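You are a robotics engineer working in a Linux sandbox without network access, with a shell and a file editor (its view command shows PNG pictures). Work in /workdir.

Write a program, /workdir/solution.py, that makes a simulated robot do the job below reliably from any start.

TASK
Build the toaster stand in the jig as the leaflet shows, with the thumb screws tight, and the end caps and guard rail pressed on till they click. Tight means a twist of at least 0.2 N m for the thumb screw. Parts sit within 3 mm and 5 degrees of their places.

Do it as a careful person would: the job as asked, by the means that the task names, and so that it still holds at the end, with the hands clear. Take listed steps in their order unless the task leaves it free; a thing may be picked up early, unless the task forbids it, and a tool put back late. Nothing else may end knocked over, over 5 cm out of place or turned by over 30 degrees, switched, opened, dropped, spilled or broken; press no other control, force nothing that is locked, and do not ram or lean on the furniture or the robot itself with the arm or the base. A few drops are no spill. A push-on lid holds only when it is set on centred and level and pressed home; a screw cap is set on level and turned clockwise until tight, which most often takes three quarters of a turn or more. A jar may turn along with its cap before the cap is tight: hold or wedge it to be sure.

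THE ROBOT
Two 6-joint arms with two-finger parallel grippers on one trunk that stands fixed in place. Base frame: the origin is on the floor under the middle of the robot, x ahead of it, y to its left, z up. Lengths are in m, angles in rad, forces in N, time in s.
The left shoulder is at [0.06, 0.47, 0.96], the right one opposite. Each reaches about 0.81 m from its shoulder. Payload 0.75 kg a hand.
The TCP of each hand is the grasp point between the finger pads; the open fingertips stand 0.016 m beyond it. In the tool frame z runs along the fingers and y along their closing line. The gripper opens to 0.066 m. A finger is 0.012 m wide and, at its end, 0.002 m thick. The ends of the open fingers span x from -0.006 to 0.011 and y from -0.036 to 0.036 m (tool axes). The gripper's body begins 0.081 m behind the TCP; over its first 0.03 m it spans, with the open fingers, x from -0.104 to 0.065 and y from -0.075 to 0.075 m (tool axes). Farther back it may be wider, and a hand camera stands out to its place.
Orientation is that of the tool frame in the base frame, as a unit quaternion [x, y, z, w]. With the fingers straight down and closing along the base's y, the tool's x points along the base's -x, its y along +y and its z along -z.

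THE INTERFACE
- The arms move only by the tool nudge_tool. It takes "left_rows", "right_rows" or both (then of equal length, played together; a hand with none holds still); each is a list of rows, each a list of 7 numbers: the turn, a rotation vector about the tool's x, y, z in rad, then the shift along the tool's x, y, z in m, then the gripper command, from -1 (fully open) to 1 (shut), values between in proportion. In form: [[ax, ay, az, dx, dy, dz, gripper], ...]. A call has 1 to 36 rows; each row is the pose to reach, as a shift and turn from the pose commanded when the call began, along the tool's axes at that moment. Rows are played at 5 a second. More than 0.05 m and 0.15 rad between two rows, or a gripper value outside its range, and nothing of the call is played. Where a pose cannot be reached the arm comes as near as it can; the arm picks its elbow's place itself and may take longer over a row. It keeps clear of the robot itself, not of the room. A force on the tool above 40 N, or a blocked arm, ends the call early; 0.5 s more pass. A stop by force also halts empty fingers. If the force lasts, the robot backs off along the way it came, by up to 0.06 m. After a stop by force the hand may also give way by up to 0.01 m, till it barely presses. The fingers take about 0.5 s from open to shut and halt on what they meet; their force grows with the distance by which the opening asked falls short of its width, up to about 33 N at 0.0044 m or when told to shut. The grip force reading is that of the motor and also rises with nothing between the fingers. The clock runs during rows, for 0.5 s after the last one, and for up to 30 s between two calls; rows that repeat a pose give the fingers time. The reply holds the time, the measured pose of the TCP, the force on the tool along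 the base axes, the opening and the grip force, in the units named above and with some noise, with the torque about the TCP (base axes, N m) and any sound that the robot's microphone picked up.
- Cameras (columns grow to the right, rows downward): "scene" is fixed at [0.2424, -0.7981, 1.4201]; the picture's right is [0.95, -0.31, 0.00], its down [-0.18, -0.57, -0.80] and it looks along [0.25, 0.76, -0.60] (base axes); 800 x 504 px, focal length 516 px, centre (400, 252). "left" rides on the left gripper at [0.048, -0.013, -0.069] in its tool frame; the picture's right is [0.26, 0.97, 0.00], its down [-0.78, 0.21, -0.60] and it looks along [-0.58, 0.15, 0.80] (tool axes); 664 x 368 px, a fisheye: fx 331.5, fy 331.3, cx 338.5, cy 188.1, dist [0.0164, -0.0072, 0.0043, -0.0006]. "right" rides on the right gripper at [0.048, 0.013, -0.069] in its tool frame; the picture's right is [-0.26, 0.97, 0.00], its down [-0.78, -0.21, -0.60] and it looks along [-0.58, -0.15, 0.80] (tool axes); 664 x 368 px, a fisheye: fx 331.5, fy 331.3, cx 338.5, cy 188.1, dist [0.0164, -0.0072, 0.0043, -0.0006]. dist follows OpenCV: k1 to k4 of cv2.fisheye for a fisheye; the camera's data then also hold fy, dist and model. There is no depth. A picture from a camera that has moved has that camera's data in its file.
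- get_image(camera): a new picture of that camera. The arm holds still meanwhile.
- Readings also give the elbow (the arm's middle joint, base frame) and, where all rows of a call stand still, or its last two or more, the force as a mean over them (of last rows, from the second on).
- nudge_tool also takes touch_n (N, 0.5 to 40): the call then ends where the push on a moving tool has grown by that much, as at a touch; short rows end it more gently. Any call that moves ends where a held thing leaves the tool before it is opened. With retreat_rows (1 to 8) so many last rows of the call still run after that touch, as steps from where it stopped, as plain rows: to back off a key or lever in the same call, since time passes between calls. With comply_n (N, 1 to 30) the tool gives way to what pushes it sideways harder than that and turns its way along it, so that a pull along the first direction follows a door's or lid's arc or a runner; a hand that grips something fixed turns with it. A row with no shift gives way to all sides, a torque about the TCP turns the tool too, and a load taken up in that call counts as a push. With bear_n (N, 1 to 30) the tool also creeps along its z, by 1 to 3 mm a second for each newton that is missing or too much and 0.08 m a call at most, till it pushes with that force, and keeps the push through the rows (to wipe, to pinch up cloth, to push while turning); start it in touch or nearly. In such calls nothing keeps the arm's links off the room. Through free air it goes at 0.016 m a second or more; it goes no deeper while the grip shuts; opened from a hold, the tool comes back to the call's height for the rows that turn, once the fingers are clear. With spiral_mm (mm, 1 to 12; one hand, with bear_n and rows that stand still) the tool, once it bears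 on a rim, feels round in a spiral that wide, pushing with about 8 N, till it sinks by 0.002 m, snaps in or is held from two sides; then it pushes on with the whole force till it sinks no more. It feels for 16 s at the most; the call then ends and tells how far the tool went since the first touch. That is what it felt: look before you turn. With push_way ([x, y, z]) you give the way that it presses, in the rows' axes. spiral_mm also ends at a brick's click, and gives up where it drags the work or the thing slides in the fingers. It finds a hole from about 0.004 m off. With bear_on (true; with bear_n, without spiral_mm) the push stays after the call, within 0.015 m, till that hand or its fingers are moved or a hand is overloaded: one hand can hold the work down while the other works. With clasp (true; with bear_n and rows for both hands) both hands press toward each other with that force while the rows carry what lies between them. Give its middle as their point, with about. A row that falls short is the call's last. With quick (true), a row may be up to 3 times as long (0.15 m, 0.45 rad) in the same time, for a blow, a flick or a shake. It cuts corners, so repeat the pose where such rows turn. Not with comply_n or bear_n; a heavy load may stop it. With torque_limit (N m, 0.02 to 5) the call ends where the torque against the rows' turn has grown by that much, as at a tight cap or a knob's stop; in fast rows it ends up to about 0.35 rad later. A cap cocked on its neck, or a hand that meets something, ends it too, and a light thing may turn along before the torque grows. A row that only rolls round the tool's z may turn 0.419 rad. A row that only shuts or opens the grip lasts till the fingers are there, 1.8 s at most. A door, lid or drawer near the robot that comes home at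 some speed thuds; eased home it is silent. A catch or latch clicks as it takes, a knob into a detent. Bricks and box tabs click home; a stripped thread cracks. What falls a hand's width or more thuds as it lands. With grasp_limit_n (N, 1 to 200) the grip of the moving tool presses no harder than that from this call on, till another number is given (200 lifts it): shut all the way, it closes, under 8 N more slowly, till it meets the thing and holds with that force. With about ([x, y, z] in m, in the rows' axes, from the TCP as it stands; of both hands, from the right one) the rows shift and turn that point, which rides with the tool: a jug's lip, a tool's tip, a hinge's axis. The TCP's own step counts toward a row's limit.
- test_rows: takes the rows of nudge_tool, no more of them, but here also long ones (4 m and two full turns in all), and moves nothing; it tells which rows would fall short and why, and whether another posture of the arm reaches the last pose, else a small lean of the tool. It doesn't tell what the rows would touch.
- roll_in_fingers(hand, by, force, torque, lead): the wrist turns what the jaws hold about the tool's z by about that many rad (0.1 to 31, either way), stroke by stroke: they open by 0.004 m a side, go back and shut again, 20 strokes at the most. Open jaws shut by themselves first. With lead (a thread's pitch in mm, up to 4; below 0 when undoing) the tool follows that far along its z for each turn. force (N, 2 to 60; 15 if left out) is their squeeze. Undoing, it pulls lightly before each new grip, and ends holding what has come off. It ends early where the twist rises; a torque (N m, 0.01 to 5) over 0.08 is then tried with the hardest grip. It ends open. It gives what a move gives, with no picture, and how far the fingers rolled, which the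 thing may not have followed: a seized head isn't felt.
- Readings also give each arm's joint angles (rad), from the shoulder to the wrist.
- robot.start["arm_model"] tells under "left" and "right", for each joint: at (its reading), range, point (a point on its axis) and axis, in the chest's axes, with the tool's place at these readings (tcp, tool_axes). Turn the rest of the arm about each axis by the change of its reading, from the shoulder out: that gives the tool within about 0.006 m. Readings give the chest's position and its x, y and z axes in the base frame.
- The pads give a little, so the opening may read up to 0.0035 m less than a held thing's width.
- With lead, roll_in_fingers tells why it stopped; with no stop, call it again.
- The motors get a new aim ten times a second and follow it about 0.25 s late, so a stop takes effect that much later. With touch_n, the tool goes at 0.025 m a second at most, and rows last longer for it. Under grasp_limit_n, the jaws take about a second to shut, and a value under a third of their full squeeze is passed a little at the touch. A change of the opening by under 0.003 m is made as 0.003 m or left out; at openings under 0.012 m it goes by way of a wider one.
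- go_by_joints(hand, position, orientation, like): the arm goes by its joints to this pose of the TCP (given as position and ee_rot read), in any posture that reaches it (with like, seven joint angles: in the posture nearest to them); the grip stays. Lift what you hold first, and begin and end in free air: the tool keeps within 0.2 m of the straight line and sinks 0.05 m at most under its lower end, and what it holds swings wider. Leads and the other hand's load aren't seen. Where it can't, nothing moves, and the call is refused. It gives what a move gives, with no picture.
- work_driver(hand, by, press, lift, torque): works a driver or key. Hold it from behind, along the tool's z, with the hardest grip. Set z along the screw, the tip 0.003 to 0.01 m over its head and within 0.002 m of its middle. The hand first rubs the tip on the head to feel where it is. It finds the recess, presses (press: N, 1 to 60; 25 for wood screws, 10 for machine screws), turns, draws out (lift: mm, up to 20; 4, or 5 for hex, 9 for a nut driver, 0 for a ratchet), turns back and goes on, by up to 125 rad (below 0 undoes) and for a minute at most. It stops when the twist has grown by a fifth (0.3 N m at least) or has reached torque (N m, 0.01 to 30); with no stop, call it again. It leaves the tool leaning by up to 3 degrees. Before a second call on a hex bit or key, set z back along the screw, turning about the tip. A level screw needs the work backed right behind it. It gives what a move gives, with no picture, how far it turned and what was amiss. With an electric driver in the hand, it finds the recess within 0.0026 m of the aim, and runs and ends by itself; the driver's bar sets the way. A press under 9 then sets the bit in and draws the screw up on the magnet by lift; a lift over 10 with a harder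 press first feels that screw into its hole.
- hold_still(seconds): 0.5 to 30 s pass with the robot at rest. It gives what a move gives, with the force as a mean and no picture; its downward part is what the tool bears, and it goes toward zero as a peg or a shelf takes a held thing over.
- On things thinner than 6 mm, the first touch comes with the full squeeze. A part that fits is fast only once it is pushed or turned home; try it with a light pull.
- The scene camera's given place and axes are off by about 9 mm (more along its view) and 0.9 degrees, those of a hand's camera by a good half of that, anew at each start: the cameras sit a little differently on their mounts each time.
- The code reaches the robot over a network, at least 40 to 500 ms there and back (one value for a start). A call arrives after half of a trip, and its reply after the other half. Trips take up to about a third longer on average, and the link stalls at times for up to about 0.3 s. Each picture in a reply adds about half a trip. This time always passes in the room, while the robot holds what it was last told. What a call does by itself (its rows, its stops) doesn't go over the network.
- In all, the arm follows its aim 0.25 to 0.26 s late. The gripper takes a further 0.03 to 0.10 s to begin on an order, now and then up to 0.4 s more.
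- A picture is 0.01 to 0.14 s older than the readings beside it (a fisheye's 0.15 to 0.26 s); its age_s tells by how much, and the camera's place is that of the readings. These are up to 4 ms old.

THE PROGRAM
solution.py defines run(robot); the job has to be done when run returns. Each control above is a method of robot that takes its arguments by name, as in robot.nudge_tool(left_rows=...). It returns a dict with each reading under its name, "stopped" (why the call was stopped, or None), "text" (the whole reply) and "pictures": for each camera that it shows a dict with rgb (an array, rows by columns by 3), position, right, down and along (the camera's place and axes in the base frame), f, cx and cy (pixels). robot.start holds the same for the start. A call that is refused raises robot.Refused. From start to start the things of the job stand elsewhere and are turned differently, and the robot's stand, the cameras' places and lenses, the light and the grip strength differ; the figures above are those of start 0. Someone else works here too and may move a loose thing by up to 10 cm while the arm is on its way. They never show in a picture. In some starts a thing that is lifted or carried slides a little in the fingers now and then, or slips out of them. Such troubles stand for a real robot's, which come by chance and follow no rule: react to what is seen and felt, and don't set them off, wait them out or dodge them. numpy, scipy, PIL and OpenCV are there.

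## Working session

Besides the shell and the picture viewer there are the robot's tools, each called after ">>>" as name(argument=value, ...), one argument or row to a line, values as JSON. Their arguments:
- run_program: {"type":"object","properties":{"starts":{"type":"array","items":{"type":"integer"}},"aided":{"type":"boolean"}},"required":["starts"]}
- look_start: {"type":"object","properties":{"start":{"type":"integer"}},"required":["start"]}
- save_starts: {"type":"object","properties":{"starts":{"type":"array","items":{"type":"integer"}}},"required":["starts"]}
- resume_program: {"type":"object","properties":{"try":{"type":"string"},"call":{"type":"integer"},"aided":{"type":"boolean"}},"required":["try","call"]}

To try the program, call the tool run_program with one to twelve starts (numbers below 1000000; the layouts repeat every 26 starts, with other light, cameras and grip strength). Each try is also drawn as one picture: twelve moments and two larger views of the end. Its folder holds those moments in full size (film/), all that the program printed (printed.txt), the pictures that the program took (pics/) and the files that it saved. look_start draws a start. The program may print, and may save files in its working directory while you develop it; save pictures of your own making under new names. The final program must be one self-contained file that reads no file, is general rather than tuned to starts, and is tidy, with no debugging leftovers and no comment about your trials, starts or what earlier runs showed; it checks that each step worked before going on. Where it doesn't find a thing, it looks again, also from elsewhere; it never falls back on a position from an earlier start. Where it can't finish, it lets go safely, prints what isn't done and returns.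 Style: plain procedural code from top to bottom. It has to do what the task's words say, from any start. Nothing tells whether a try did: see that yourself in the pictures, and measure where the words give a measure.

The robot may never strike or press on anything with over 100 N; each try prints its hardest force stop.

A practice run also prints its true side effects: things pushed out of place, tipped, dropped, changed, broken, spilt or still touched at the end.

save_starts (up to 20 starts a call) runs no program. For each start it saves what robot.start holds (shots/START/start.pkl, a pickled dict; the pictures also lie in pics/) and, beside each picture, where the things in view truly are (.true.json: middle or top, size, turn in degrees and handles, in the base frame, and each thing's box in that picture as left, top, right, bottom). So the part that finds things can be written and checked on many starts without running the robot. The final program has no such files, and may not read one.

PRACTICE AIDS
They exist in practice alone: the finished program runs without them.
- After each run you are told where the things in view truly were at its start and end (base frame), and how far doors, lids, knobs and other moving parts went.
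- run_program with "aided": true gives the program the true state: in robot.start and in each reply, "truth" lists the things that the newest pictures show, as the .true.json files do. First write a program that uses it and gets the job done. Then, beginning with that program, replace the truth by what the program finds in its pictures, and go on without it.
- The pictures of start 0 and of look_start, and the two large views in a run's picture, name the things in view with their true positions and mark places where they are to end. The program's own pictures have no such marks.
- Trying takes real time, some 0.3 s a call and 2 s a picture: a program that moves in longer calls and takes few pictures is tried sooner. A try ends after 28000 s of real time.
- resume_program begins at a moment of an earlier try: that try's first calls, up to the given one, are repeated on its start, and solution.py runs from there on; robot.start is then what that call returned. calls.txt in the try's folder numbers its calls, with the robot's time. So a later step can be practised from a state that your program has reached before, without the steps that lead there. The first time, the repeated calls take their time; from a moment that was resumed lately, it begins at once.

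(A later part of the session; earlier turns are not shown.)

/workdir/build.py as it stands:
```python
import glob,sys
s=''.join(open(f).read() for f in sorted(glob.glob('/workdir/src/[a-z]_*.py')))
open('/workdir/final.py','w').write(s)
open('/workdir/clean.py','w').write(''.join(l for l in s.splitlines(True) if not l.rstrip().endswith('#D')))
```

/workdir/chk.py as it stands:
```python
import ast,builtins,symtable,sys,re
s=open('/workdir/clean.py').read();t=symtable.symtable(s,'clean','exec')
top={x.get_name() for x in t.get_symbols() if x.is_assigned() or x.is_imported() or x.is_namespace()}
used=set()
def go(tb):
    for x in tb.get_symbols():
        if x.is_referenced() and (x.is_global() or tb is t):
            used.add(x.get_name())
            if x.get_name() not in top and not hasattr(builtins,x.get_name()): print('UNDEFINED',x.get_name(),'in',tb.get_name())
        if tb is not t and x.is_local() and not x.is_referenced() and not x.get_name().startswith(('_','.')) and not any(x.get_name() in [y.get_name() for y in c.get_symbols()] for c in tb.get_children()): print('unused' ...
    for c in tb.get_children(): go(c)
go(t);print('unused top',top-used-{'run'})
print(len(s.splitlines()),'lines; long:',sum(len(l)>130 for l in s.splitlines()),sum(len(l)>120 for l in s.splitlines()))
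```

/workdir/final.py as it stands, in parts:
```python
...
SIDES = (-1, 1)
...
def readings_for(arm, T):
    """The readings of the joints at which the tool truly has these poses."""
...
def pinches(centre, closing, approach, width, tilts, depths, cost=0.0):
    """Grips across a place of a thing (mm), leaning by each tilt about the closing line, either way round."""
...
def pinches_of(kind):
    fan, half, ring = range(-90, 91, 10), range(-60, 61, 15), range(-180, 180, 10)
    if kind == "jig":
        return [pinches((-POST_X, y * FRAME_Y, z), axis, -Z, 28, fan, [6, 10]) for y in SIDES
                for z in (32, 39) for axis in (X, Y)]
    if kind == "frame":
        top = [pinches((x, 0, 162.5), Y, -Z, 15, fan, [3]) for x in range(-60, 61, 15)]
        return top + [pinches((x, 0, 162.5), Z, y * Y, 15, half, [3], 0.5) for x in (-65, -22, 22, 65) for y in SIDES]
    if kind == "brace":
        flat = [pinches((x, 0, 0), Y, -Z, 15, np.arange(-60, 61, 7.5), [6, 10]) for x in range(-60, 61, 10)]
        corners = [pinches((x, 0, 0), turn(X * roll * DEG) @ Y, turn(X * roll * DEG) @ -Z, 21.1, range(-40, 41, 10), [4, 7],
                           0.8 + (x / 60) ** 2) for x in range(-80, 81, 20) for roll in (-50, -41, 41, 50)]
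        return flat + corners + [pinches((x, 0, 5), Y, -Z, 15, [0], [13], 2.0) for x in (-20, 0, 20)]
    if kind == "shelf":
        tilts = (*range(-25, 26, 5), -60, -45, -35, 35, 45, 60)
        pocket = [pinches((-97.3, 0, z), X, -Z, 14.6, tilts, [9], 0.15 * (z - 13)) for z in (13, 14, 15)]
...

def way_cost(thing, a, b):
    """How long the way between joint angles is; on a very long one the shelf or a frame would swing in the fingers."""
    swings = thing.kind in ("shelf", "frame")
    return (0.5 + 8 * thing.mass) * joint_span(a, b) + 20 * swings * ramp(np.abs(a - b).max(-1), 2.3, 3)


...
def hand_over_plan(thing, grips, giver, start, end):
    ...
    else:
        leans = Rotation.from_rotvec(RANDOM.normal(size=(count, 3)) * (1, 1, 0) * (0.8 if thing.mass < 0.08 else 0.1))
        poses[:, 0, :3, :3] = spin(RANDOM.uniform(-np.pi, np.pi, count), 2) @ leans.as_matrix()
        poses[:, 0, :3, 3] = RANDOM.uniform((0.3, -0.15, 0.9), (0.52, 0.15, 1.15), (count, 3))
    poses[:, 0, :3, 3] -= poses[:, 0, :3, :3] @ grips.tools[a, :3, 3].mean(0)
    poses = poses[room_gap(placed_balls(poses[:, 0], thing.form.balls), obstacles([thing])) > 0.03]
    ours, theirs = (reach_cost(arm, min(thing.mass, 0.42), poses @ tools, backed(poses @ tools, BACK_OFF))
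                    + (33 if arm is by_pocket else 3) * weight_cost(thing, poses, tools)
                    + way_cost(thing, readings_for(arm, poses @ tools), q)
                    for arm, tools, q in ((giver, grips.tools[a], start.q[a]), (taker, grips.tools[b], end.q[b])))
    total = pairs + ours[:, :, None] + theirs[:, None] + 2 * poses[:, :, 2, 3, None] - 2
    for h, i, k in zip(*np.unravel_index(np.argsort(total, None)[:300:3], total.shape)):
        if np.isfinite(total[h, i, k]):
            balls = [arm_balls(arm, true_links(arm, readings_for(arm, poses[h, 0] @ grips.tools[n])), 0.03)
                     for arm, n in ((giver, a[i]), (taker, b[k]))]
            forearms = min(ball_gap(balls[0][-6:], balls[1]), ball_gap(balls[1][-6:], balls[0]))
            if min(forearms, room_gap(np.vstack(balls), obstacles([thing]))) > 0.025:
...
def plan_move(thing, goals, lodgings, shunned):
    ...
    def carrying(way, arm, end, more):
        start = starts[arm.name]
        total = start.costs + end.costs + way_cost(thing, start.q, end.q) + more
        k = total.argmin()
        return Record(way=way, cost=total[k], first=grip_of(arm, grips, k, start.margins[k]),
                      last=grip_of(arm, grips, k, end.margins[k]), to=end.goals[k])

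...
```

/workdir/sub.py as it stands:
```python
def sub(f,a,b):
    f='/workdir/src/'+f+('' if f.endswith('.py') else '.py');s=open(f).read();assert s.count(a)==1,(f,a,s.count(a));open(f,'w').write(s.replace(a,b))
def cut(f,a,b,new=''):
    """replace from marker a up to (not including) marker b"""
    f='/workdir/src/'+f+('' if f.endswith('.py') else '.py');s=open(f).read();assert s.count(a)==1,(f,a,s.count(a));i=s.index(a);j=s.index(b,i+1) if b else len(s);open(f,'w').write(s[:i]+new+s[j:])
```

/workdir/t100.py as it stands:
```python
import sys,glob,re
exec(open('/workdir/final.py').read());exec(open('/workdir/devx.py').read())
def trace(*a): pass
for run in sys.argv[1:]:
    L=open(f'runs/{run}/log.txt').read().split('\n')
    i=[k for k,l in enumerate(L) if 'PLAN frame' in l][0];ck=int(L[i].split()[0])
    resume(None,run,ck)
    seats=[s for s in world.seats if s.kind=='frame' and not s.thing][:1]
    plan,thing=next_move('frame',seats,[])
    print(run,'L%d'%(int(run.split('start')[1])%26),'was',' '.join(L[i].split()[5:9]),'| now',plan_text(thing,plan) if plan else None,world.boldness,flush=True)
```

```bash
cd /workdir && python - <<'E'
exec(open('sub.py').read())
sub('j_grasp','''def way_cost(thing, a, b):
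    """How long the way between joint angles is; on a very long one the shelf or a frame would swing in the fingers."""
    swings = thing.kind in ("shelf", "frame")
''','''def way_cost(thing, tools, a, b):
    """How long the way between joint angles is; on a very long one the shelf, or a frame held off its middle, swings."""
    swings = (thing.kind == "shelf") | (thing.kind == "frame") & (np.abs(tools[:, 0, 3]) > 0.04)
''')
sub('j_grasp','way_cost(thing, readings_for(arm, poses @ tools), q)','way_cost(thing, tools, readings_for(arm, poses @ tools), q)')
sub('j_grasp','way_cost(thing, start.q, end.q)','way_cost(thing, grips.tools, start.q, end.q)')
sub('j_grasp','''        return top + [pinches((x, 0, 162.5), Z, y * Y, 15, half, [3], 0.5) for x in (-65, -22, 22, 65) for y in SIDES]''','''        return top + [pinches((x, 0, 162.5), Z, y * Y, 15, half, [3], 0.35 + abs(x) / 150)
                      for x in (-65, -22, 22, 65) for y in SIDES]''')
E
python build.py; python chk.py | grep -v '^unused '
(python t100.py 051_start2{12,13,14,15,16,17,18,19,20,21,22,23} > o1.txt 2>&1 &  python t100.py 045_start{182,184,187,190,191,192,194,196,201,203,205,206} 044_start157 > o2.txt 2>&1; wait); cat o1.txt o2.txt | cut -c1-160
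```

```text
3612 lines; long: 0 79
051_start212 L4 was hand over 4.62 r | now hand over 4.81 r t90 az-59 m9 [-26   1 162] -> l t33 az-18 m9 [ 19   0 163]  0
051_start213 L5 was direct 4.03 r t90 | now hand over 4.87 r t90 az-45 m9 [-26   0 162] -> l t27 az-30 m9 [ 19   0 164]  0
051_start214 L6 was direct 2.72 r t90 | now direct 2.72 r t90 az-90 m9 [ 19   3 162] -> r t90 az90 m9 [ 19   3 162] left side frame 0
051_start215 L7 was direct 2.72 r t90 | now direct 2.71 r t90 az-90 m9 [ 19   3 162] -> r t90 az90 m9 [ 19   3 162] left side frame 0
051_start216 L8 was direct 3.72 r t90 | now hand over 4.76 r t0 az39 m9 [-12   0 166] -> l t90 az-91 m9 [ 21  -4 162]  0
051_start217 L9 was direct 3.95 r t90 | now hand over 4.82 r t90 az-62 m9 [-21   4 162] -> l t27 az-21 m9 [ 34   0 164]  0
051_start218 L10 was direct 2.56 r t20 | now direct 2.56 r t20 az180 m9 [ 19   0 164] -> r t20 az-0 m9 [ 19   0 164] left side frame 0
051_start219 L11 was direct 3.80 r t90 | now hand over 4.53 r t90 az-90 m9 [-19   3 162] -> l t43 az-6 m9 [ 19   0 163]  0
051_start220 L12 was hand over 5.73 r | now hand over 6.28 r t10 az1 m9 [  2   0 166] -> l t87 az-124 m9 [ 64  -4 162]  0
051_start221 L13 was direct 3.39 r t90 | now direct 4.40 r t90 az-90 m9 [ 25   3 162] -> r t90 az90 m9 [ 25   3 162] left side frame 0
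051_start222 L14 was direct 2.96 r t90 | now direct 2.96 r t90 az-88 m9 [ 25   3 162] -> r t90 az90 m9 [ 25   3 162] left side frame 0
051_start223 L15 was direct 2.90 r t90 | now direct 2.90 r t90 az-88 m9 [ 25   3 162] -> r t90 az90 m9 [ 25   3 162] left side frame 0
045_start182 L0 was hand over 4.82 r | now hand over 5.09 r t90 az-90 m9 [-25   3 162] -> l t28 az-5 m9 [ 34   0 163]  0
045_start184 L2 was direct 4.73 r t90 | now hand over 4.65 r t10 az-1 m9 [-13   0 166] -> l t87 az-95 m9 [ 21  -4 162]  0
045_start187 L5 was direct 4.01 r t90 | now hand over 4.86 r t0 az153 m9 [-12   0 166] -> l t86 az-93 m9 [ 21  -4 162]  0
045_start190 L8 was direct 3.74 r t90 | now hand over 4.76 r t0 az-99 m9 [-12   0 166] -> l t90 az-91 m9 [ 21  -4 162]  0
045_start191 L9 was direct 3.91 r t90 | now hand over 4.83 r t90 az-62 m9 [-21   4 162] -> l t31 az-31 m9 [ 34   0 164]  0
045_start192 L10 was direct 2.56 r t20 | now direct 2.56 r t20 az180 m9 [ 19   0 164] -> r t20 az1 m9 [ 19   0 164] left side frame 0
045_start194 L12 was hand over 5.81 r | now hand over 6.21 r t30 az0 m9 [ 16   0 167] -> l t92 az-130 m9 [ 64  -4 162]  0
045_start196 L14 was direct 2.94 r t90 | now direct 2.94 r t90 az-88 m9 [ 25   3 162] -> r t90 az90 m9 [ 25   3 162] left side frame 0
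045_start201 L19 was hand over 5.12 r | now hand over 5.16 r t10 az-2 m9 [-13   0 166] -> l t93 az-119 m9 [ 26  -1 162]  0
045_start203 L21 was direct 3.83 r t90 | now hand over 5.24 r t0 az28 m9 [-12   0 166] -> l t93 az-93 m9 [ 26  -1 162]  0
045_start205 L23 was direct 3.79 r t90 | now hand over 4.45 r t90 az-75 m9 [-26   2 162] -> l t25 az-19 m9 [ 19   0 164]  0
045_start206 L24 was hand over 4.86 r | now hand over 4.91 r t10 az-0 m9 [-13   0 166] -> l t90 az-103 m9 [ 21  -4 162]  0
044_start157 L1 was direct 4.37 r t90 | now hand over 4.33 r t90 az-74 m9 [-20   4 162] -> l t37 az-4 m9 [ 19   0 163]  0
```

```bash
cd /workdir && rm -rf src_bak15; cp -r src src_bak15; cp clean.py solution.py; grep -nE "trace\(|snap\(|mark_point|G0|DEBUG|#D|open\(|pickle|truth|imwrite|time\.time" solution.py; python -c "import ast;ast.parse(open('solution.py').read());import solution;print('ok')"; python chk.py | head -20; head -30 solution.py; grep -n "^ *#" solution.py | cut -c1-150 | head -50
```

```text
1036:    for thing in sorted(things, key=lambda t: np.trace(world.spread[t.slot, t.slot][3:, 3:]) - 1e-9 * len(t.form.rank)):
ok
unused x in oblong
unused y in oblong
unused half_x in oblong
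unused half_y in oblong
unused z in oblong
unused normal in mark
unused sides in shape
unused radius in wire
unused tone in wire
unused side in finger_pieces
unused side in finger_lines
unused blur in packed
unused hulls in outline
unused kind in things_of
unused skip in thing_hulls
unused spacing in outlines
unused pieces in outlines
unused things in fit_of_all
unused root in sights_of
unused group in sights_of
import itertools
import os

os.environ.setdefault("OPENBLAS_NUM_THREADS", "1")

from types import SimpleNamespace as Record

import cv2
import numpy as np
from scipy.spatial.distance import cdist
from scipy.spatial.transform import Rotation

cv2.setNumThreads(1)

MM = 0.001
DEG = np.pi / 180
HANDS = ("left", "right")
X, Y, Z = np.eye(3)
RANDOM = np.random.default_rng(0)


# ---------------------------------------------------------------- poses

def unit(v):
    v = np.asarray(v, float)
    return v / np.maximum(np.linalg.norm(v, axis=-1, keepdims=True), 1e-12)


def norm(v):
    return float(np.linalg.norm(v))
22:# ---------------------------------------------------------------- poses
109:# ---------------------------------------------------------------- shapes (sizes in mm)
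255:# ---------------------------------------------------------------- the things (sizes in mm, z up)
391:# ---------------------------------------------------------------- pictures
642:# ---------------------------------------------------------------- the arms
714:# The errors of an arm: offsets of its joints, their give under weight, the shift of its shoulder,
715:# and a small turn and shift of the tool that fades and comes anew as the arm moves.
767:# ---------------------------------------------------------------- what is known of the room
768:# One Kalman filter holds the errors of the arms, the mounts of the cameras and the poses of the things.
950:# ---------------------------------------------------------------- fitting shapes to pictures
1125:# ---------------------------------------------------------------- keeping clear
1344:# ---------------------------------------------------------------- moving
1345:# A joint sags under weight and trails its aim by a band of friction; the aims allow for both.
1526:# ---------------------------------------------------------------- looking
1644:# ---------------------------------------------------------------- finding things
1963:# ---------------------------------------------------------------- choosing grips
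2357:# ---------------------------------------------------------------- where the parts belong
2359:# For each kind: how deep it sinks from first touch to its seat, and the points of it that have to find their holes.
2457:# ---------------------------------------------------------------- keeping track
2598:# ---------------------------------------------------------------- taking and leaving
2924:# ---------------------------------------------------------------- fitting a part into its seat
3064:# ---------------------------------------------------------------- screws
3186:# ---------------------------------------------------------------- push fits
3232:# ---------------------------------------------------------------- the job
```

```bash
cd /workdir && grep -n "while " -A5 solution.py | cut -c1-140; grep -n "def is_late" -A2 solution.py; grep -n "world.reading = " solution.py; grep -n "def picture_of" -A14 solution.py
```

```text
457:        while sum(maps.nbytes for maps in MAPS.values()) > 80e6:
458-            del MAPS[next(iter(MAPS))]
459-        return MAPS[key]
460-    return fetch
461-
462-
--
1134:    while z > -78:
1135-        back, front, inner, outer = (np.interp(-z, (-16, 37, 50, 81), values) for values in (
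1136-            (-1.5, -18.6, -23, -25), (9.4, 19.8, 29.5, 24), (0, 5.3, 6, 6), (2.1, 24, 28, 34)))
1137-        r = (outer - inner) / 2
1138-        balls += [(x, inner + r, z, r) for x in np.linspace(back + r, front - r, 4 if z > 5 else 3)]
1139-        z -= max(3, 1.3 * r)
--
1596:    while pairs:
1597-        options, moves = [], rates_between(jig, world.cameras[view.camera])
1598-        for spot, k in pairs:
1599-            point, across = carry(jig.pose, SOCKETS[k]), any_axes(rays_of(view, spot.pixel)[0])[:, :2].T
1600-            rates, miss = across @ (step_at(jig.pose[:3, 3], point) @ moves)[3:], across @ (view.pose[:3, 3] - point)
1601-            noise = np.eye(2) * np.interp(spot.size, (0.018, 0.032), (0.011, 0.004)) ** 2
--
1933:    while missing([kind]) and doubtful < 5 and (found := next_find(kind, views, field)):
1934-        take_in(kind, views, found)
1935-        doubtful += not found.good
1936-    if kind == "hook":
1937-        field.values["steel"] = wires
1938-        for hook in things_of("hook"):
--
2961:    while height > lowest:
2962-        lower = max(height - (0.01 if height > depth else 0.008), lowest)
2963-        if not glide(arm, tool_at(lower), start=tool_at(height), speed=0.15, free=False):
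2964-            return False
2965-        height = lower
2966-        on_thread = thing.kind == "screw" and seat.rest and height == lowest
3239:def is_late():
3240-    return world.reading["time"] > PATIENCE
3241-
905:    world.reading = reading
1109:def picture_of(camera, reply=None):
1110-    view = make_view(camera, (reply or world.robot.get_image(camera=camera))["pictures"][camera])
1111-    view.arms = [(arm.q, arm.opening) for arm in world.arms.values()]
1112-    refresh(view)
1113-    return view
1114-
1115-
1116-def look(camera, things=None):
1117-    view, things = picture_of(camera), world.things if things is None else things
1118-    measure_things(view, things)
1119-    for root in things:
1120-        if root.parent is None and root.kind not in SMALL:
1121-            follow_up(view, root, [thing for thing in things if root_of(thing) is root])
1122-    return view
1123-
```

>>> run_program(
  starts=[224,225,226,227,228,229,230,231,232,233,234,235],
)

```text
start 224: the program ran to its end; ended at 3448 s after 1520 calls; force stops 0; side effects: none; picture: runs/052_start224/film.png
truly, at the start (base frame, m): assembly jig middle [0.603, -0.24, 0.764], turned -90.0 degrees; side frame middle [0.518, -0.61, 0.851], turned 90.0 degrees; side frame middle [0.518, -0.675, 0.851], turned 90.0 degrees; cross brace middle [0.443, -0.477, 0.764], turned 1.0 degrees; cross brace middle [0.518, -0.512, 0.764], turned 0.0 degrees; cross brace middle [0.518, -0.556, 0.764], turned 0.0 degrees; steel shelf middle [0.523, 0.072, 0.77], turned 0.0 degrees; utensil hook middle [0.333, -0.129, 0.752], turned 11.0 degrees; utensil hook middle [0.401, -0.353, 0.754], turned 63.0 degrees; utensil hook middle [0.457, -0.244, 0.768], turned 0.0 degrees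; utensil hook middle [0.447, -0.428, 0.745], turned 169.0 degrees; utensil hook middle [0.406, -0.284, 0.754], turned 11.0 degrees; guard rail middle [0.523, 0.215, 0.781], turned 0.0 degrees; thumb screw middle [0.361, -0.087, 0.77], turned -90.0 degrees; end cap middle [0.361, -0.272, 0.758], turned -90.0 degrees; thumb screw middle [0.404, -0.081, 0.758], turned -130.0 degrees
truly, at the end (base frame, m): assembly jig middle [0.604, -0.24, 0.764], turned -90.0 degrees; side frame middle [0.604, -0.109, 0.854], turned -90.0 degrees; side frame middle [0.603, -0.37, 0.854], turned 90.0 degrees; cross brace middle [0.604, -0.24, 0.809], turned 90.0 degrees; cross brace middle [0.544, -0.239, 0.809], turned 90.0 degrees; steel shelf middle [0.598, -0.24, 0.931], turned -90.0 degrees; utensil hook middle [0.491, -0.34, 0.925], turned -88.0 degrees; utensil hook middle [0.492, -0.139, 0.925], turned -90.0 degrees; utensil hook middle [0.492, -0.239, 0.925], turned -90.0 degrees; utensil hook middle [0.491, -0.289, 0.925], turned -89.0 degrees; utensil hook middle [0.492, -0.189, 0.925], turned -90.0 degrees; guard rail middle [0.682, -0.24, 0.958], turned 90.0 degrees; thumb screw middle [0.649, -0.1, 0.933], turned -40.0 degrees; end cap middle [0.706, -0.38, 0.956], turned -179.0 degrees; thumb screw middle [0.559, -0.099, 0.933], turned -128.0 degrees; end cap middle [0.501, -0.379, 0.956], turned -90.0 degrees
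hook: the fingers have met something
guard rail: it has turned in the fingers
guard rail: it cannot be set in as it is held
hook 5: it cannot be set in as it is held
The toaster stand is built.

start 225: the program ran to its end; ended at 2836 s after 1258 calls; force stops 0; side effects: none; picture: runs/052_start225/film.png
truly, at the start (base frame, m): assembly jig middle [0.603, -0.19, 0.764], turned -90.0 degrees; side frame middle [0.518, -0.56, 0.851], turned 90.0 degrees; side frame middle [0.518, -0.625, 0.851], turned 90.0 degrees; cross brace middle [0.518, -0.418, 0.764], turned 0.0 degrees; cross brace middle [0.518, -0.462, 0.764], turned 0.0 degrees; cross brace middle [0.518, -0.506, 0.764], turned 0.0 degrees; steel shelf middle [0.523, 0.122, 0.77], turned 0.0 degrees; utensil hook middle [0.372, -0.021, 0.76], turned -116.0 degrees; utensil hook middle [0.519, -0.367, 0.768], turned -88.0 degrees; utensil hook middle [0.421, -0.333, 0.754], turned -83.0 degrees; utensil hook middle [0.418, -0.24, 0.784], turned -91.0 degrees; utensil hook middle [0.419, -0.267, 0.765], turned -22.0 degrees; guard rail middle [0.523, 0.265, 0.781], turned 0.0 degrees; thumb screw middle [0.436, -0.001, 0.754], turned 107.0 degrees; end cap middle [0.361, -0.222, 0.758], turned -90.0 degrees; thumb screw middle [0.361, -0.083, 0.77], turned -90.0 degrees
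truly, at the end (base frame, m): assembly jig middle [0.604, -0.19, 0.764], turned -90.0 degrees; side frame middle [0.604, -0.059, 0.854], turned -90.0 degrees; side frame middle [0.604, -0.32, 0.854], turned 90.0 degrees; cross brace middle [0.605, -0.189, 0.809], turned 90.0 degrees; cross brace middle [0.665, -0.189, 0.809], turned 90.0 degrees; cross brace middle [0.544, -0.189, 0.809], turned 90.0 degrees; steel shelf middle [0.598, -0.19, 0.931], turned -90.0 degrees; utensil hook middle [0.492, -0.139, 0.925], turned -90.0 degrees; utensil hook middle [0.492, -0.19, 0.925], turned -89.0 degrees; utensil hook middle [0.492, -0.29, 0.926], turned -90.0 degrees; utensil hook middle [0.492, -0.239, 0.925], turned -90.0 degrees; utensil hook middle [0.492, -0.089, 0.925], turned -90.0 degrees; guard rail middle [0.683, -0.19, 0.958], turned -90.0 degrees; thumb screw middle [0.559, -0.049, 0.933], turned -124.0 degrees; end cap middle [0.706, -0.329, 0.956], turned 1.0 degrees; thumb screw middle [0.649, -0.05, 0.933], turned -15.0 degrees
guard rail: it has turned in the fingers
hook 4: it is not where it was
The toaster stand is built.

start 226: the program ran to its end; ended at 3196 s after 1304 calls; force stops 0; side effects: none; picture: runs/052_start226/film.png
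truly, at the start (base frame, m): assembly jig middle [0.553, -0.04, 0.764], turned -90.0 degrees; side frame middle [0.468, -0.41, 0.851], turned 90.0 degrees; side frame middle [0.468, -0.475, 0.851], turned 90.0 degrees; cross brace middle [0.446, -0.275, 0.764], turned 2.0 degrees; cross brace middle [0.468, -0.312, 0.764], turned 0.0 degrees; cross brace middle [0.5, -0.366, 0.764], turned -178.0 degrees; steel shelf middle [0.487, 0.265, 0.77], turned -3.0 degrees; utensil hook middle [0.33, 0.142, 0.762], turned -162.0 degrees; utensil hook middle [0.351, 0.049, 0.754], turned 7.0 degrees; utensil hook middle [0.353, -0.087, 0.754], turned 48.0 degrees; utensil hook middle [0.347, -0.176, 0.754], turned 82.0 degrees; utensil hook middle [0.369, -0.041, 0.784], turned -174.0 degrees; guard rail middle [0.496, 0.408, 0.781], turned -3.0 degrees; thumb screw middle [0.296, 0.126, 0.757], turned 134.0 degrees; end cap middle [0.305, -0.069, 0.758], turned -93.0 degrees; thumb screw middle [0.313, 0.07, 0.77], turned -93.0 degrees
truly, at the end (base frame, m): assembly jig middle [0.554, -0.04, 0.764], turned -90.0 degrees; side frame middle [0.554, 0.09, 0.854], turned -90.0 degrees; side frame middle [0.553, -0.17, 0.854], turned 90.0 degrees; cross brace middle [0.554, -0.039, 0.809], turned -90.0 degrees; cross brace middle [0.494, -0.039, 0.809], turned -90.0 degrees; cross brace middle [0.614, -0.039, 0.809], turned -90.0 degrees; steel shelf middle [0.548, -0.04, 0.931], turned -90.0 degrees; utensil hook middle [0.441, -0.089, 0.925], turned -90.0 degrees; utensil hook middle [0.442, -0.04, 0.926], turned -90.0 degrees; utensil hook middle [0.442, 0.06, 0.926], turned -89.0 degrees; utensil hook middle [0.442, 0.01, 0.926], turned -90.0 degrees; utensil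 hook middle [0.441, -0.14, 0.926], turned -90.0 degrees; guard rail middle [0.632, -0.04, 0.958], turned -90.0 degrees; thumb screw middle [0.509, 0.1, 0.933], turned -63.0 degrees; end cap middle [0.656, 0.1, 0.956], turned -90.0 degrees; thumb screw middle [0.598, -0.179, 0.933], turned -157.0 degrees
right side frame: it has slipped out of the fingers
front right thumb screw: it is not where it was
front left thumb screw: it has turned in the fingers
hook: it is not where it was
The toaster stand is built.

start 227: the program ran to its end; ended at 3340 s after 1568 calls; force stops 6, the hardest at 40 N; side effects: none; picture: runs/052_start227/film.png
truly, at the start (base frame, m): assembly jig middle [0.653, -0.14, 0.764], turned -90.0 degrees; side frame middle [0.565, -0.501, 0.851], turned 90.0 degrees; side frame middle [0.565, -0.566, 0.851], turned 90.0 degrees; cross brace middle [0.567, -0.359, 0.764], turned 0.0 degrees; cross brace middle [0.566, -0.403, 0.764], turned 0.0 degrees; cross brace middle [0.566, -0.447, 0.764], turned 0.0 degrees; steel shelf middle [0.573, 0.172, 0.77], turned 0.0 degrees; utensil hook middle [0.47, -0.03, 0.784], turned -90.0 degrees; utensil hook middle [0.469, -0.08, 0.784], turned -90.0 degrees; utensil hook middle [0.469, -0.13, 0.784], turned -90.0 degrees; utensil hook middle [0.446, -0.171, 0.754], turned 9.0 degrees; utensil hook middle [0.473, -0.31, 0.749], turned 73.0 degrees; guard rail middle [0.573, 0.315, 0.781], turned 0.0 degrees; thumb screw middle [0.413, 0.024, 0.77], turned -90.0 degrees; end cap middle [0.411, -0.161, 0.758], turned -90.0 degrees; thumb screw middle [0.488, 0.008, 0.758], turned 12.0 degrees
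truly, at the end (base frame, m): assembly jig middle [0.619, -0.155, 0.764], turned -99.0 degrees; side frame middle [0.638, -0.026, 0.854], turned -99.0 degrees; side frame middle [0.599, -0.284, 0.854], turned 81.0 degrees; cross brace middle [0.559, -0.146, 0.809], turned 82.0 degrees; cross brace middle [0.618, -0.155, 0.809], turned 82.0 degrees; cross brace middle [0.677, -0.164, 0.809], turned 82.0 degrees; steel shelf middle [0.612, -0.154, 0.931], turned -98.0 degrees; utensil hook middle [0.515, -0.09, 0.925], turned -98.0 degrees; utensil hook middle [0.507, -0.139, 0.925], turned -98.0 degrees; utensil hook middle [0.5, -0.189, 0.925], turned -98.0 degrees; utensil hook middle [0.493, -0.238, 0.925], turned -98.0 degrees; utensil hook middle [0.522, -0.04, 0.925], turned -98.0 degrees; guard rail middle [0.696, -0.167, 0.958], turned 82.0 degrees; thumb screw middle [0.642, -0.3, 0.933], turned -157.0 degrees; end cap middle [0.496, -0.278, 0.956], turned 81.0 degrees; thumb screw middle [0.553, -0.287, 0.933], turned 43.0 degrees
left side frame: it is out of reach
front left thumb screw: it is not where it was
The toaster stand is built.

start 228: the program ran to its end; ended at 3570 s after 1457 calls; force stops 0; side effects: none; picture: runs/052_start228/film.png
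truly, at the start (base frame, m): assembly jig middle [0.603, -0.19, 0.764], turned -90.0 degrees; side frame middle [0.518, -0.56, 0.851], turned 90.0 degrees; side frame middle [0.518, -0.625, 0.851], turned 90.0 degrees; cross brace middle [0.53, -0.43, 0.764], turned 179.0 degrees; cross brace middle [0.518, -0.462, 0.764], turned 0.0 degrees; cross brace middle [0.518, -0.506, 0.764], turned 0.0 degrees; steel shelf middle [0.523, 0.122, 0.77], turned 0.0 degrees; utensil hook middle [0.443, -0.04, 0.754], turned -148.0 degrees; utensil hook middle [0.396, -0.124, 0.754], turned 11.0 degrees; utensil hook middle [0.418, -0.19, 0.784], turned -90.0 degrees; utensil hook middle [0.448, -0.377, 0.745], turned 173.0 degrees; utensil hook middle [0.406, -0.309, 0.754], turned 14.0 degrees; guard rail middle [0.523, 0.265, 0.781], turned 0.0 degrees; thumb screw middle [0.361, -0.037, 0.77], turned -90.0 degrees; end cap middle [0.361, -0.222, 0.758], turned -90.0 degrees; thumb screw middle [0.361, -0.083, 0.77], turned -90.0 degrees
truly, at the end (base frame, m): assembly jig middle [0.597, -0.2, 0.764], turned -90.0 degrees; side frame middle [0.598, -0.07, 0.854], turned -90.0 degrees; side frame middle [0.596, -0.33, 0.854], turned 90.0 degrees; cross brace middle [0.537, -0.2, 0.809], turned -90.0 degrees; cross brace middle [0.597, -0.2, 0.809], turned 90.0 degrees; cross brace middle [0.657, -0.201, 0.809], turned -90.0 degrees; steel shelf middle [0.591, -0.201, 0.931], turned -90.0 degrees; utensil hook middle [0.485, -0.1, 0.926], turned -91.0 degrees; utensil hook middle [0.485, -0.2, 0.925], turned -90.0 degrees; utensil hook middle [0.484, -0.25, 0.926], turned -90.0 degrees; utensil hook middle [0.485, -0.149, 0.925], turned -91.0 degrees; utensil hook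 middle [0.484, -0.3, 0.926], turned -90.0 degrees; guard rail middle [0.675, -0.201, 0.958], turned -90.0 degrees; thumb screw middle [0.551, -0.34, 0.933], turned -171.0 degrees; end cap middle [0.494, -0.34, 0.956], turned -90.0 degrees; thumb screw middle [0.643, -0.06, 0.933], turned -152.0 degrees
hook: the fingers have missed it
hook: it cannot be set in as it is held
hook: it is not where it was
The toaster stand is built.

start 229: the program ran to its end; ended at 2647 s after 1233 calls; force stops 0; side effects: none; picture: runs/052_start229/film.png
truly, at the start (base frame, m): assembly jig middle [0.553, -0.04, 0.764], turned -90.0 degrees; side frame middle [0.468, -0.41, 0.851], turned 90.0 degrees; side frame middle [0.468, -0.475, 0.851], turned 90.0 degrees; cross brace middle [0.468, -0.268, 0.764], turned 0.0 degrees; cross brace middle [0.468, -0.312, 0.764], turned 0.0 degrees; cross brace middle [0.468, -0.356, 0.764], turned 0.0 degrees; steel shelf middle [0.454, 0.269, 0.77], turned 0.0 degrees; utensil hook middle [0.368, -0.14, 0.785], turned -89.0 degrees; utensil hook middle [0.368, 0.01, 0.784], turned -90.0 degrees; utensil hook middle [0.368, -0.04, 0.784], turned -90.0 degrees; utensil hook middle [0.35, -0.098, 0.754], turned 86.0 degrees; utensil hook middle [0.346, -0.197, 0.754], turned 173.0 degrees; guard rail middle [0.456, 0.411, 0.781], turned 0.0 degrees; thumb screw middle [0.351, 0.097, 0.758], turned -107.0 degrees; end cap middle [0.311, -0.072, 0.758], turned -90.0 degrees; thumb screw middle [0.259, 0.071, 0.759], turned -154.0 degrees
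truly, at the end (base frame, m): assembly jig middle [0.553, -0.04, 0.764], turned -90.0 degrees; side frame middle [0.553, 0.09, 0.854], turned -90.0 degrees; side frame middle [0.553, -0.17, 0.854], turned 90.0 degrees; cross brace middle [0.553, -0.04, 0.809], turned -90.0 degrees; cross brace middle [0.613, -0.04, 0.809], turned -90.0 degrees; cross brace middle [0.493, -0.04, 0.809], turned 90.0 degrees; steel shelf middle [0.547, -0.04, 0.931], turned -90.0 degrees; utensil hook middle [0.441, -0.09, 0.925], turned -90.0 degrees; utensil hook middle [0.441, -0.04, 0.926], turned -89.0 degrees; utensil hook middle [0.441, -0.14, 0.925], turned -89.0 degrees; utensil hook middle [0.441, 0.06, 0.925], turned -91.0 degrees; utensil hook middle [0.441, 0.01, 0.926], turned -90.0 degrees; guard rail middle [0.631, -0.04, 0.958], turned -90.0 degrees; thumb screw middle [0.508, -0.18, 0.933], turned 10.0 degrees; thumb screw middle [0.508, 0.1, 0.933], turned -171.0 degrees; end cap middle [0.451, 0.1, 0.956], turned 1.0 degrees
The toaster stand is built.

start 230: the program ran to its end; ended at 2906 s after 1348 calls; force stops 0; side effects: none; picture: runs/052_start230/film.png
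truly, at the start (base frame, m): assembly jig middle [0.603, -0.14, 0.764], turned -90.0 degrees; side frame middle [0.512, -0.508, 0.851], turned 94.0 degrees; side frame middle [0.516, -0.573, 0.851], turned 94.0 degrees; cross brace middle [0.503, -0.366, 0.764], turned 4.0 degrees; cross brace middle [0.505, -0.41, 0.764], turned 4.0 degrees; cross brace middle [0.508, -0.454, 0.764], turned 4.0 degrees; steel shelf middle [0.522, 0.164, 0.77], turned 0.0 degrees; utensil hook middle [0.418, -0.04, 0.784], turned -90.0 degrees; utensil hook middle [0.418, -0.09, 0.784], turned -90.0 degrees; utensil hook middle [0.422, 0.003, 0.754], turned -104.0 degrees; utensil hook middle [0.396, -0.215, 0.754], turned 99.0 degrees; utensil hook middle [0.429, -0.314, 0.754], turned 90.0 degrees; guard rail middle [0.523, 0.307, 0.781], turned 0.0 degrees; thumb screw middle [0.342, 0.032, 0.757], turned 114.0 degrees; end cap middle [0.361, -0.172, 0.758], turned -90.0 degrees; thumb screw middle [0.361, -0.033, 0.77], turned -90.0 degrees
truly, at the end (base frame, m): assembly jig middle [0.578, -0.17, 0.764], turned -91.0 degrees; side frame middle [0.581, -0.04, 0.854], turned -92.0 degrees; side frame middle [0.575, -0.3, 0.854], turned 88.0 degrees; cross brace middle [0.638, -0.171, 0.809], turned 88.0 degrees; cross brace middle [0.578, -0.17, 0.809], turned 88.0 degrees; cross brace middle [0.518, -0.168, 0.809], turned 88.0 degrees; steel shelf middle [0.572, -0.17, 0.931], turned -91.0 degrees; utensil hook middle [0.465, -0.218, 0.925], turned -91.0 degrees; utensil hook middle [0.467, -0.118, 0.925], turned -92.0 degrees; utensil hook middle [0.466, -0.167, 0.925], turned -93.0 degrees; utensil hook middle [0.463, -0.268, 0.926], turned -91.0 degrees; utensil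 hook middle [0.468, -0.068, 0.925], turned -91.0 degrees; guard rail middle [0.656, -0.172, 0.958], turned -91.0 degrees; thumb screw middle [0.537, -0.029, 0.933], turned 114.0 degrees; end cap middle [0.479, -0.028, 0.956], turned -2.0 degrees; thumb screw middle [0.529, -0.309, 0.933], turned -155.0 degrees
back right end cap: it is not where it was
hook: it is not where it was
The toaster stand is built.

start 231: the program ran to its end; ended at 2888 s after 1225 calls; force stops 0; side effects: none; picture: runs/052_start231/film.png
truly, at the start (base frame, m): assembly jig middle [0.553, -0.04, 0.764], turned -90.0 degrees; side frame middle [0.47, -0.411, 0.851], turned 90.0 degrees; side frame middle [0.471, -0.476, 0.851], turned 90.0 degrees; cross brace middle [0.47, -0.268, 0.764], turned 0.0 degrees; cross brace middle [0.47, -0.312, 0.764], turned 0.0 degrees; cross brace middle [0.47, -0.356, 0.764], turned 0.0 degrees; steel shelf middle [0.473, 0.272, 0.77], turned 0.0 degrees; utensil hook middle [0.359, 0.127, 0.754], turned -27.0 degrees; utensil hook middle [0.417, -0.095, 0.768], turned -9.0 degrees; utensil hook middle [0.406, 0.111, 0.768], turned 160.0 degrees; utensil hook middle [0.369, -0.143, 0.754], turned -117.0 degrees; utensil hook middle [0.358, -0.017, 0.754], turned 172.0 degrees; guard rail middle [0.473, 0.415, 0.781], turned 0.0 degrees; thumb screw middle [0.282, 0.111, 0.755], turned -136.0 degrees; end cap middle [0.357, -0.052, 0.758], turned 115.0 degrees; thumb screw middle [0.341, 0.073, 0.758], turned 136.0 degrees
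truly, at the end (base frame, m): assembly jig middle [0.553, -0.04, 0.764], turned -90.0 degrees; side frame middle [0.553, 0.09, 0.854], turned -90.0 degrees; side frame middle [0.553, -0.17, 0.854], turned 90.0 degrees; cross brace middle [0.614, -0.04, 0.809], turned -90.0 degrees; cross brace middle [0.553, -0.04, 0.809], turned -90.0 degrees; cross brace middle [0.493, -0.04, 0.809], turned -90.0 degrees; steel shelf middle [0.547, -0.04, 0.931], turned -90.0 degrees; utensil hook middle [0.441, -0.09, 0.925], turned -90.0 degrees; utensil hook middle [0.441, 0.009, 0.926], turned -89.0 degrees; utensil hook middle [0.441, -0.141, 0.925], turned -89.0 degrees; utensil hook middle [0.441, -0.04, 0.925], turned -90.0 degrees; utensil hook middle [0.441, 0.06, 0.926], turned -90.0 degrees; guard rail middle [0.631, -0.04, 0.958], turned -90.0 degrees; thumb screw middle [0.508, 0.1, 0.933], turned 111.0 degrees; end cap middle [0.451, 0.1, 0.956], turned 180.0 degrees; thumb screw middle [0.508, -0.18, 0.933], turned -119.0 degrees
The toaster stand is built.

start 232: the program ran to its end; ended at 3843 s after 1596 calls; force stops 1, the hardest at 40 N; side effects: none; picture: runs/052_start232/film.png
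truly, at the start (base frame, m): assembly jig middle [0.603, -0.09, 0.764], turned -90.0 degrees; side frame middle [0.521, -0.459, 0.851], turned 90.0 degrees; side frame middle [0.521, -0.524, 0.851], turned 90.0 degrees; cross brace middle [0.522, -0.317, 0.764], turned 0.0 degrees; cross brace middle [0.522, -0.361, 0.764], turned 0.0 degrees; cross brace middle [0.521, -0.405, 0.764], turned 0.0 degrees; steel shelf middle [0.523, 0.222, 0.77], turned 0.0 degrees; utensil hook middle [0.396, 0.01, 0.754], turned -119.0 degrees; utensil hook middle [0.447, 0.076, 0.755], turned 0.0 degrees; utensil hook middle [0.418, -0.09, 0.784], turned -90.0 degrees; utensil hook middle [0.446, -0.248, 0.753], turned -33.0 degrees; utensil hook middle [0.415, -0.169, 0.754], turned -132.0 degrees; guard rail middle [0.523, 0.365, 0.781], turned 0.0 degrees; thumb screw middle [0.374, 0.106, 0.749], turned 94.0 degrees; end cap middle [0.361, -0.122, 0.758], turned -90.0 degrees; thumb screw middle [0.408, -0.057, 0.758], turned -122.0 degrees
truly, at the end (base frame, m): assembly jig middle [0.569, -0.105, 0.764], turned -98.0 degrees; side frame middle [0.587, 0.024, 0.854], turned -98.0 degrees; side frame middle [0.551, -0.234, 0.854], turned 82.0 degrees; cross brace middle [0.569, -0.105, 0.809], turned 82.0 degrees; cross brace middle [0.51, -0.097, 0.809], turned 82.0 degrees; cross brace middle [0.628, -0.114, 0.809], turned 82.0 degrees; steel shelf middle [0.563, -0.104, 0.931], turned -98.0 degrees; utensil hook middle [0.465, -0.04, 0.925], turned -98.0 degrees; utensil hook middle [0.451, -0.139, 0.925], turned -98.0 degrees; utensil hook middle [0.458, -0.09, 0.925], turned -98.0 degrees; utensil hook middle [0.444, -0.189, 0.925], turned -98.0 degrees; utensil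 hook middle [0.472, 0.009, 0.925], turned -98.0 degrees; guard rail middle [0.647, -0.116, 0.958], turned 82.0 degrees; thumb screw middle [0.544, 0.04, 0.933], turned 116.0 degrees; end cap middle [0.448, -0.229, 0.956], turned 172.0 degrees; thumb screw middle [0.505, -0.237, 0.933], turned -15.0 degrees
shelf: it does not go in
front right thumb screw: the fingers have met something
hook: it is not where it was
The toaster stand is built.

start 233: the program ran to its end; ended at 2482 s after 1167 calls; force stops 0; side effects: none; picture: runs/052_start233/film.png
truly, at the start (base frame, m): assembly jig middle [0.553, -0.04, 0.764], turned -90.0 degrees; side frame middle [0.441, -0.408, 0.851], turned 87.0 degrees; side frame middle [0.437, -0.473, 0.851], turned 87.0 degrees; cross brace middle [0.449, -0.266, 0.764], turned -3.0 degrees; cross brace middle [0.447, -0.31, 0.764], turned -3.0 degrees; cross brace middle [0.444, -0.354, 0.764], turned -3.0 degrees; steel shelf middle [0.473, 0.272, 0.77], turned 0.0 degrees; utensil hook middle [0.373, 0.117, 0.754], turned -101.0 degrees; utensil hook middle [0.368, 0.01, 0.784], turned -90.0 degrees; utensil hook middle [0.368, -0.04, 0.784], turned -90.0 degrees; utensil hook middle [0.368, -0.09, 0.784], turned -90.0 degrees; utensil hook middle [0.368, -0.14, 0.784], turned -90.0 degrees; guard rail middle [0.473, 0.415, 0.781], turned 0.0 degrees; thumb screw middle [0.311, 0.113, 0.77], turned -90.0 degrees; end cap middle [0.311, -0.072, 0.758], turned -90.0 degrees; thumb screw middle [0.311, 0.067, 0.77], turned -90.0 degrees
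truly, at the end (base frame, m): assembly jig middle [0.553, -0.04, 0.764], turned -90.0 degrees; side frame middle [0.554, 0.09, 0.854], turned -90.0 degrees; side frame middle [0.553, -0.17, 0.854], turned 90.0 degrees; cross brace middle [0.554, -0.04, 0.809], turned -90.0 degrees; cross brace middle [0.614, -0.04, 0.809], turned -90.0 degrees; cross brace middle [0.494, -0.04, 0.809], turned -90.0 degrees; steel shelf middle [0.547, -0.04, 0.931], turned -90.0 degrees; utensil hook middle [0.442, 0.061, 0.925], turned -90.0 degrees; utensil hook middle [0.441, -0.04, 0.926], turned -89.0 degrees; utensil hook middle [0.441, -0.089, 0.925], turned -90.0 degrees; utensil hook middle [0.441, 0.01, 0.925], turned -90.0 degrees; utensil hook middle [0.441, -0.139, 0.925], turned -91.0 degrees; guard rail middle [0.632, -0.04, 0.958], turned -90.0 degrees; thumb screw middle [0.599, 0.099, 0.933], turned -51.0 degrees; end cap middle [0.656, 0.099, 0.956], turned 0.0 degrees; thumb screw middle [0.598, -0.18, 0.933], turned -141.0 degrees
front cross brace: it has slipped out of the fingers
front right end cap: it is not where it was
The toaster stand is built.

start 234: the program ran to its end; ended at 2657 s after 1270 calls; force stops 1, the hardest at 40 N; side effects: none; picture: runs/052_start234/film.png
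truly, at the start (base frame, m): assembly jig middle [0.603, -0.04, 0.764], turned -90.0 degrees; side frame middle [0.518, -0.41, 0.851], turned 90.0 degrees; side frame middle [0.518, -0.475, 0.851], turned 90.0 degrees; cross brace middle [0.456, -0.26, 0.764], turned 5.0 degrees; cross brace middle [0.518, -0.312, 0.764], turned 0.0 degrees; cross brace middle [0.518, -0.356, 0.764], turned 0.0 degrees; steel shelf middle [0.523, 0.272, 0.77], turned 0.0 degrees; utensil hook middle [0.414, 0.094, 0.754], turned -103.0 degrees; utensil hook middle [0.418, 0.01, 0.784], turned -90.0 degrees; utensil hook middle [0.394, 0.04, 0.754], turned 84.0 degrees; utensil hook middle [0.418, -0.09, 0.784], turned -90.0 degrees; utensil hook middle [0.436, -0.188, 0.754], turned 140.0 degrees; guard rail middle [0.523, 0.415, 0.781], turned 0.0 degrees; thumb screw middle [0.413, 0.147, 0.763], turned 87.0 degrees; end cap middle [0.406, -0.032, 0.758], turned 35.0 degrees; thumb screw middle [0.361, 0.067, 0.77], turned -90.0 degrees
truly, at the end (base frame, m): assembly jig middle [0.604, -0.04, 0.764], turned -90.0 degrees; side frame middle [0.603, -0.17, 0.854], turned 90.0 degrees; side frame middle [0.604, 0.09, 0.854], turned -90.0 degrees; cross brace middle [0.603, -0.04, 0.809], turned 90.0 degrees; cross brace middle [0.664, -0.041, 0.809], turned 90.0 degrees; cross brace middle [0.544, -0.04, 0.809], turned 90.0 degrees; steel shelf middle [0.597, -0.04, 0.931], turned -91.0 degrees; utensil hook middle [0.491, -0.039, 0.926], turned -91.0 degrees; utensil hook middle [0.491, -0.089, 0.925], turned -91.0 degrees; utensil hook middle [0.492, 0.061, 0.925], turned -92.0 degrees; utensil hook middle [0.49, -0.139, 0.925], turned -90.0 degrees; utensil hook middle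 [0.492, 0.011, 0.926], turned -90.0 degrees; guard rail middle [0.682, -0.041, 0.958], turned -91.0 degrees; thumb screw middle [0.559, 0.1, 0.933], turned -125.0 degrees; end cap middle [0.707, 0.099, 0.956], turned 2.0 degrees; thumb screw middle [0.649, 0.099, 0.933], turned -51.0 degrees
The toaster stand is built.

start 235: the program ran to its end; ended at 2743 s after 1329 calls; force stops 0; side effects: none; picture: runs/052_start235/film.png
truly, at the start (base frame, m): assembly jig middle [0.553, -0.04, 0.764], turned -90.0 degrees; side frame middle [0.468, -0.41, 0.851], turned 90.0 degrees; side frame middle [0.468, -0.475, 0.851], turned 90.0 degrees; cross brace middle [0.447, -0.261, 0.764], turned 179.0 degrees; cross brace middle [0.468, -0.312, 0.764], turned 0.0 degrees; cross brace middle [0.468, -0.356, 0.764], turned 0.0 degrees; steel shelf middle [0.473, 0.272, 0.77], turned 0.0 degrees; utensil hook middle [0.354, 0.006, 0.754], turned -161.0 degrees; utensil hook middle [0.4, 0.119, 0.749], turned -179.0 degrees; utensil hook middle [0.376, -0.194, 0.754], turned -64.0 degrees; utensil hook middle [0.344, 0.071, 0.754], turned -98.0 degrees; utensil hook middle [0.352, -0.13, 0.754], turned 75.0 degrees; guard rail middle [0.473, 0.415, 0.781], turned 0.0 degrees; thumb screw middle [0.311, 0.113, 0.77], turned -90.0 degrees; end cap middle [0.311, -0.072, 0.758], turned -90.0 degrees; thumb screw middle [0.311, 0.067, 0.77], turned -90.0 degrees
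truly, at the end (base frame, m): assembly jig middle [0.554, -0.04, 0.764], turned -90.0 degrees; side frame middle [0.554, 0.09, 0.854], turned -90.0 degrees; side frame middle [0.554, -0.17, 0.854], turned 90.0 degrees; cross brace middle [0.555, -0.039, 0.809], turned -90.0 degrees; cross brace middle [0.495, -0.039, 0.809], turned -90.0 degrees; steel shelf middle [0.549, -0.04, 0.931], turned -90.0 degrees; utensil hook middle [0.442, 0.06, 0.926], turned -90.0 degrees; utensil hook middle [0.442, -0.14, 0.926], turned -90.0 degrees; utensil hook middle [0.442, 0.01, 0.925], turned -90.0 degrees; utensil hook middle [0.442, -0.089, 0.926], turned -91.0 degrees; utensil hook middle [0.442, -0.039, 0.926], turned -90.0 degrees; guard rail middle [0.633, -0.04, 0.958], turned -90.0 degrees; thumb screw middle [0.599, 0.1, 0.933], turned -46.0 degrees; end cap middle [0.657, 0.1, 0.956], turned -1.0 degrees; thumb screw middle [0.599, -0.179, 0.933], turned -154.0 degrees; end cap middle [0.451, -0.179, 0.956], turned 0.0 degrees
hook: the fingers have met something
back cross brace: it has slipped out of the fingers
front left thumb screw: it has slipped out of the fingers
The toaster stand is built.
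```

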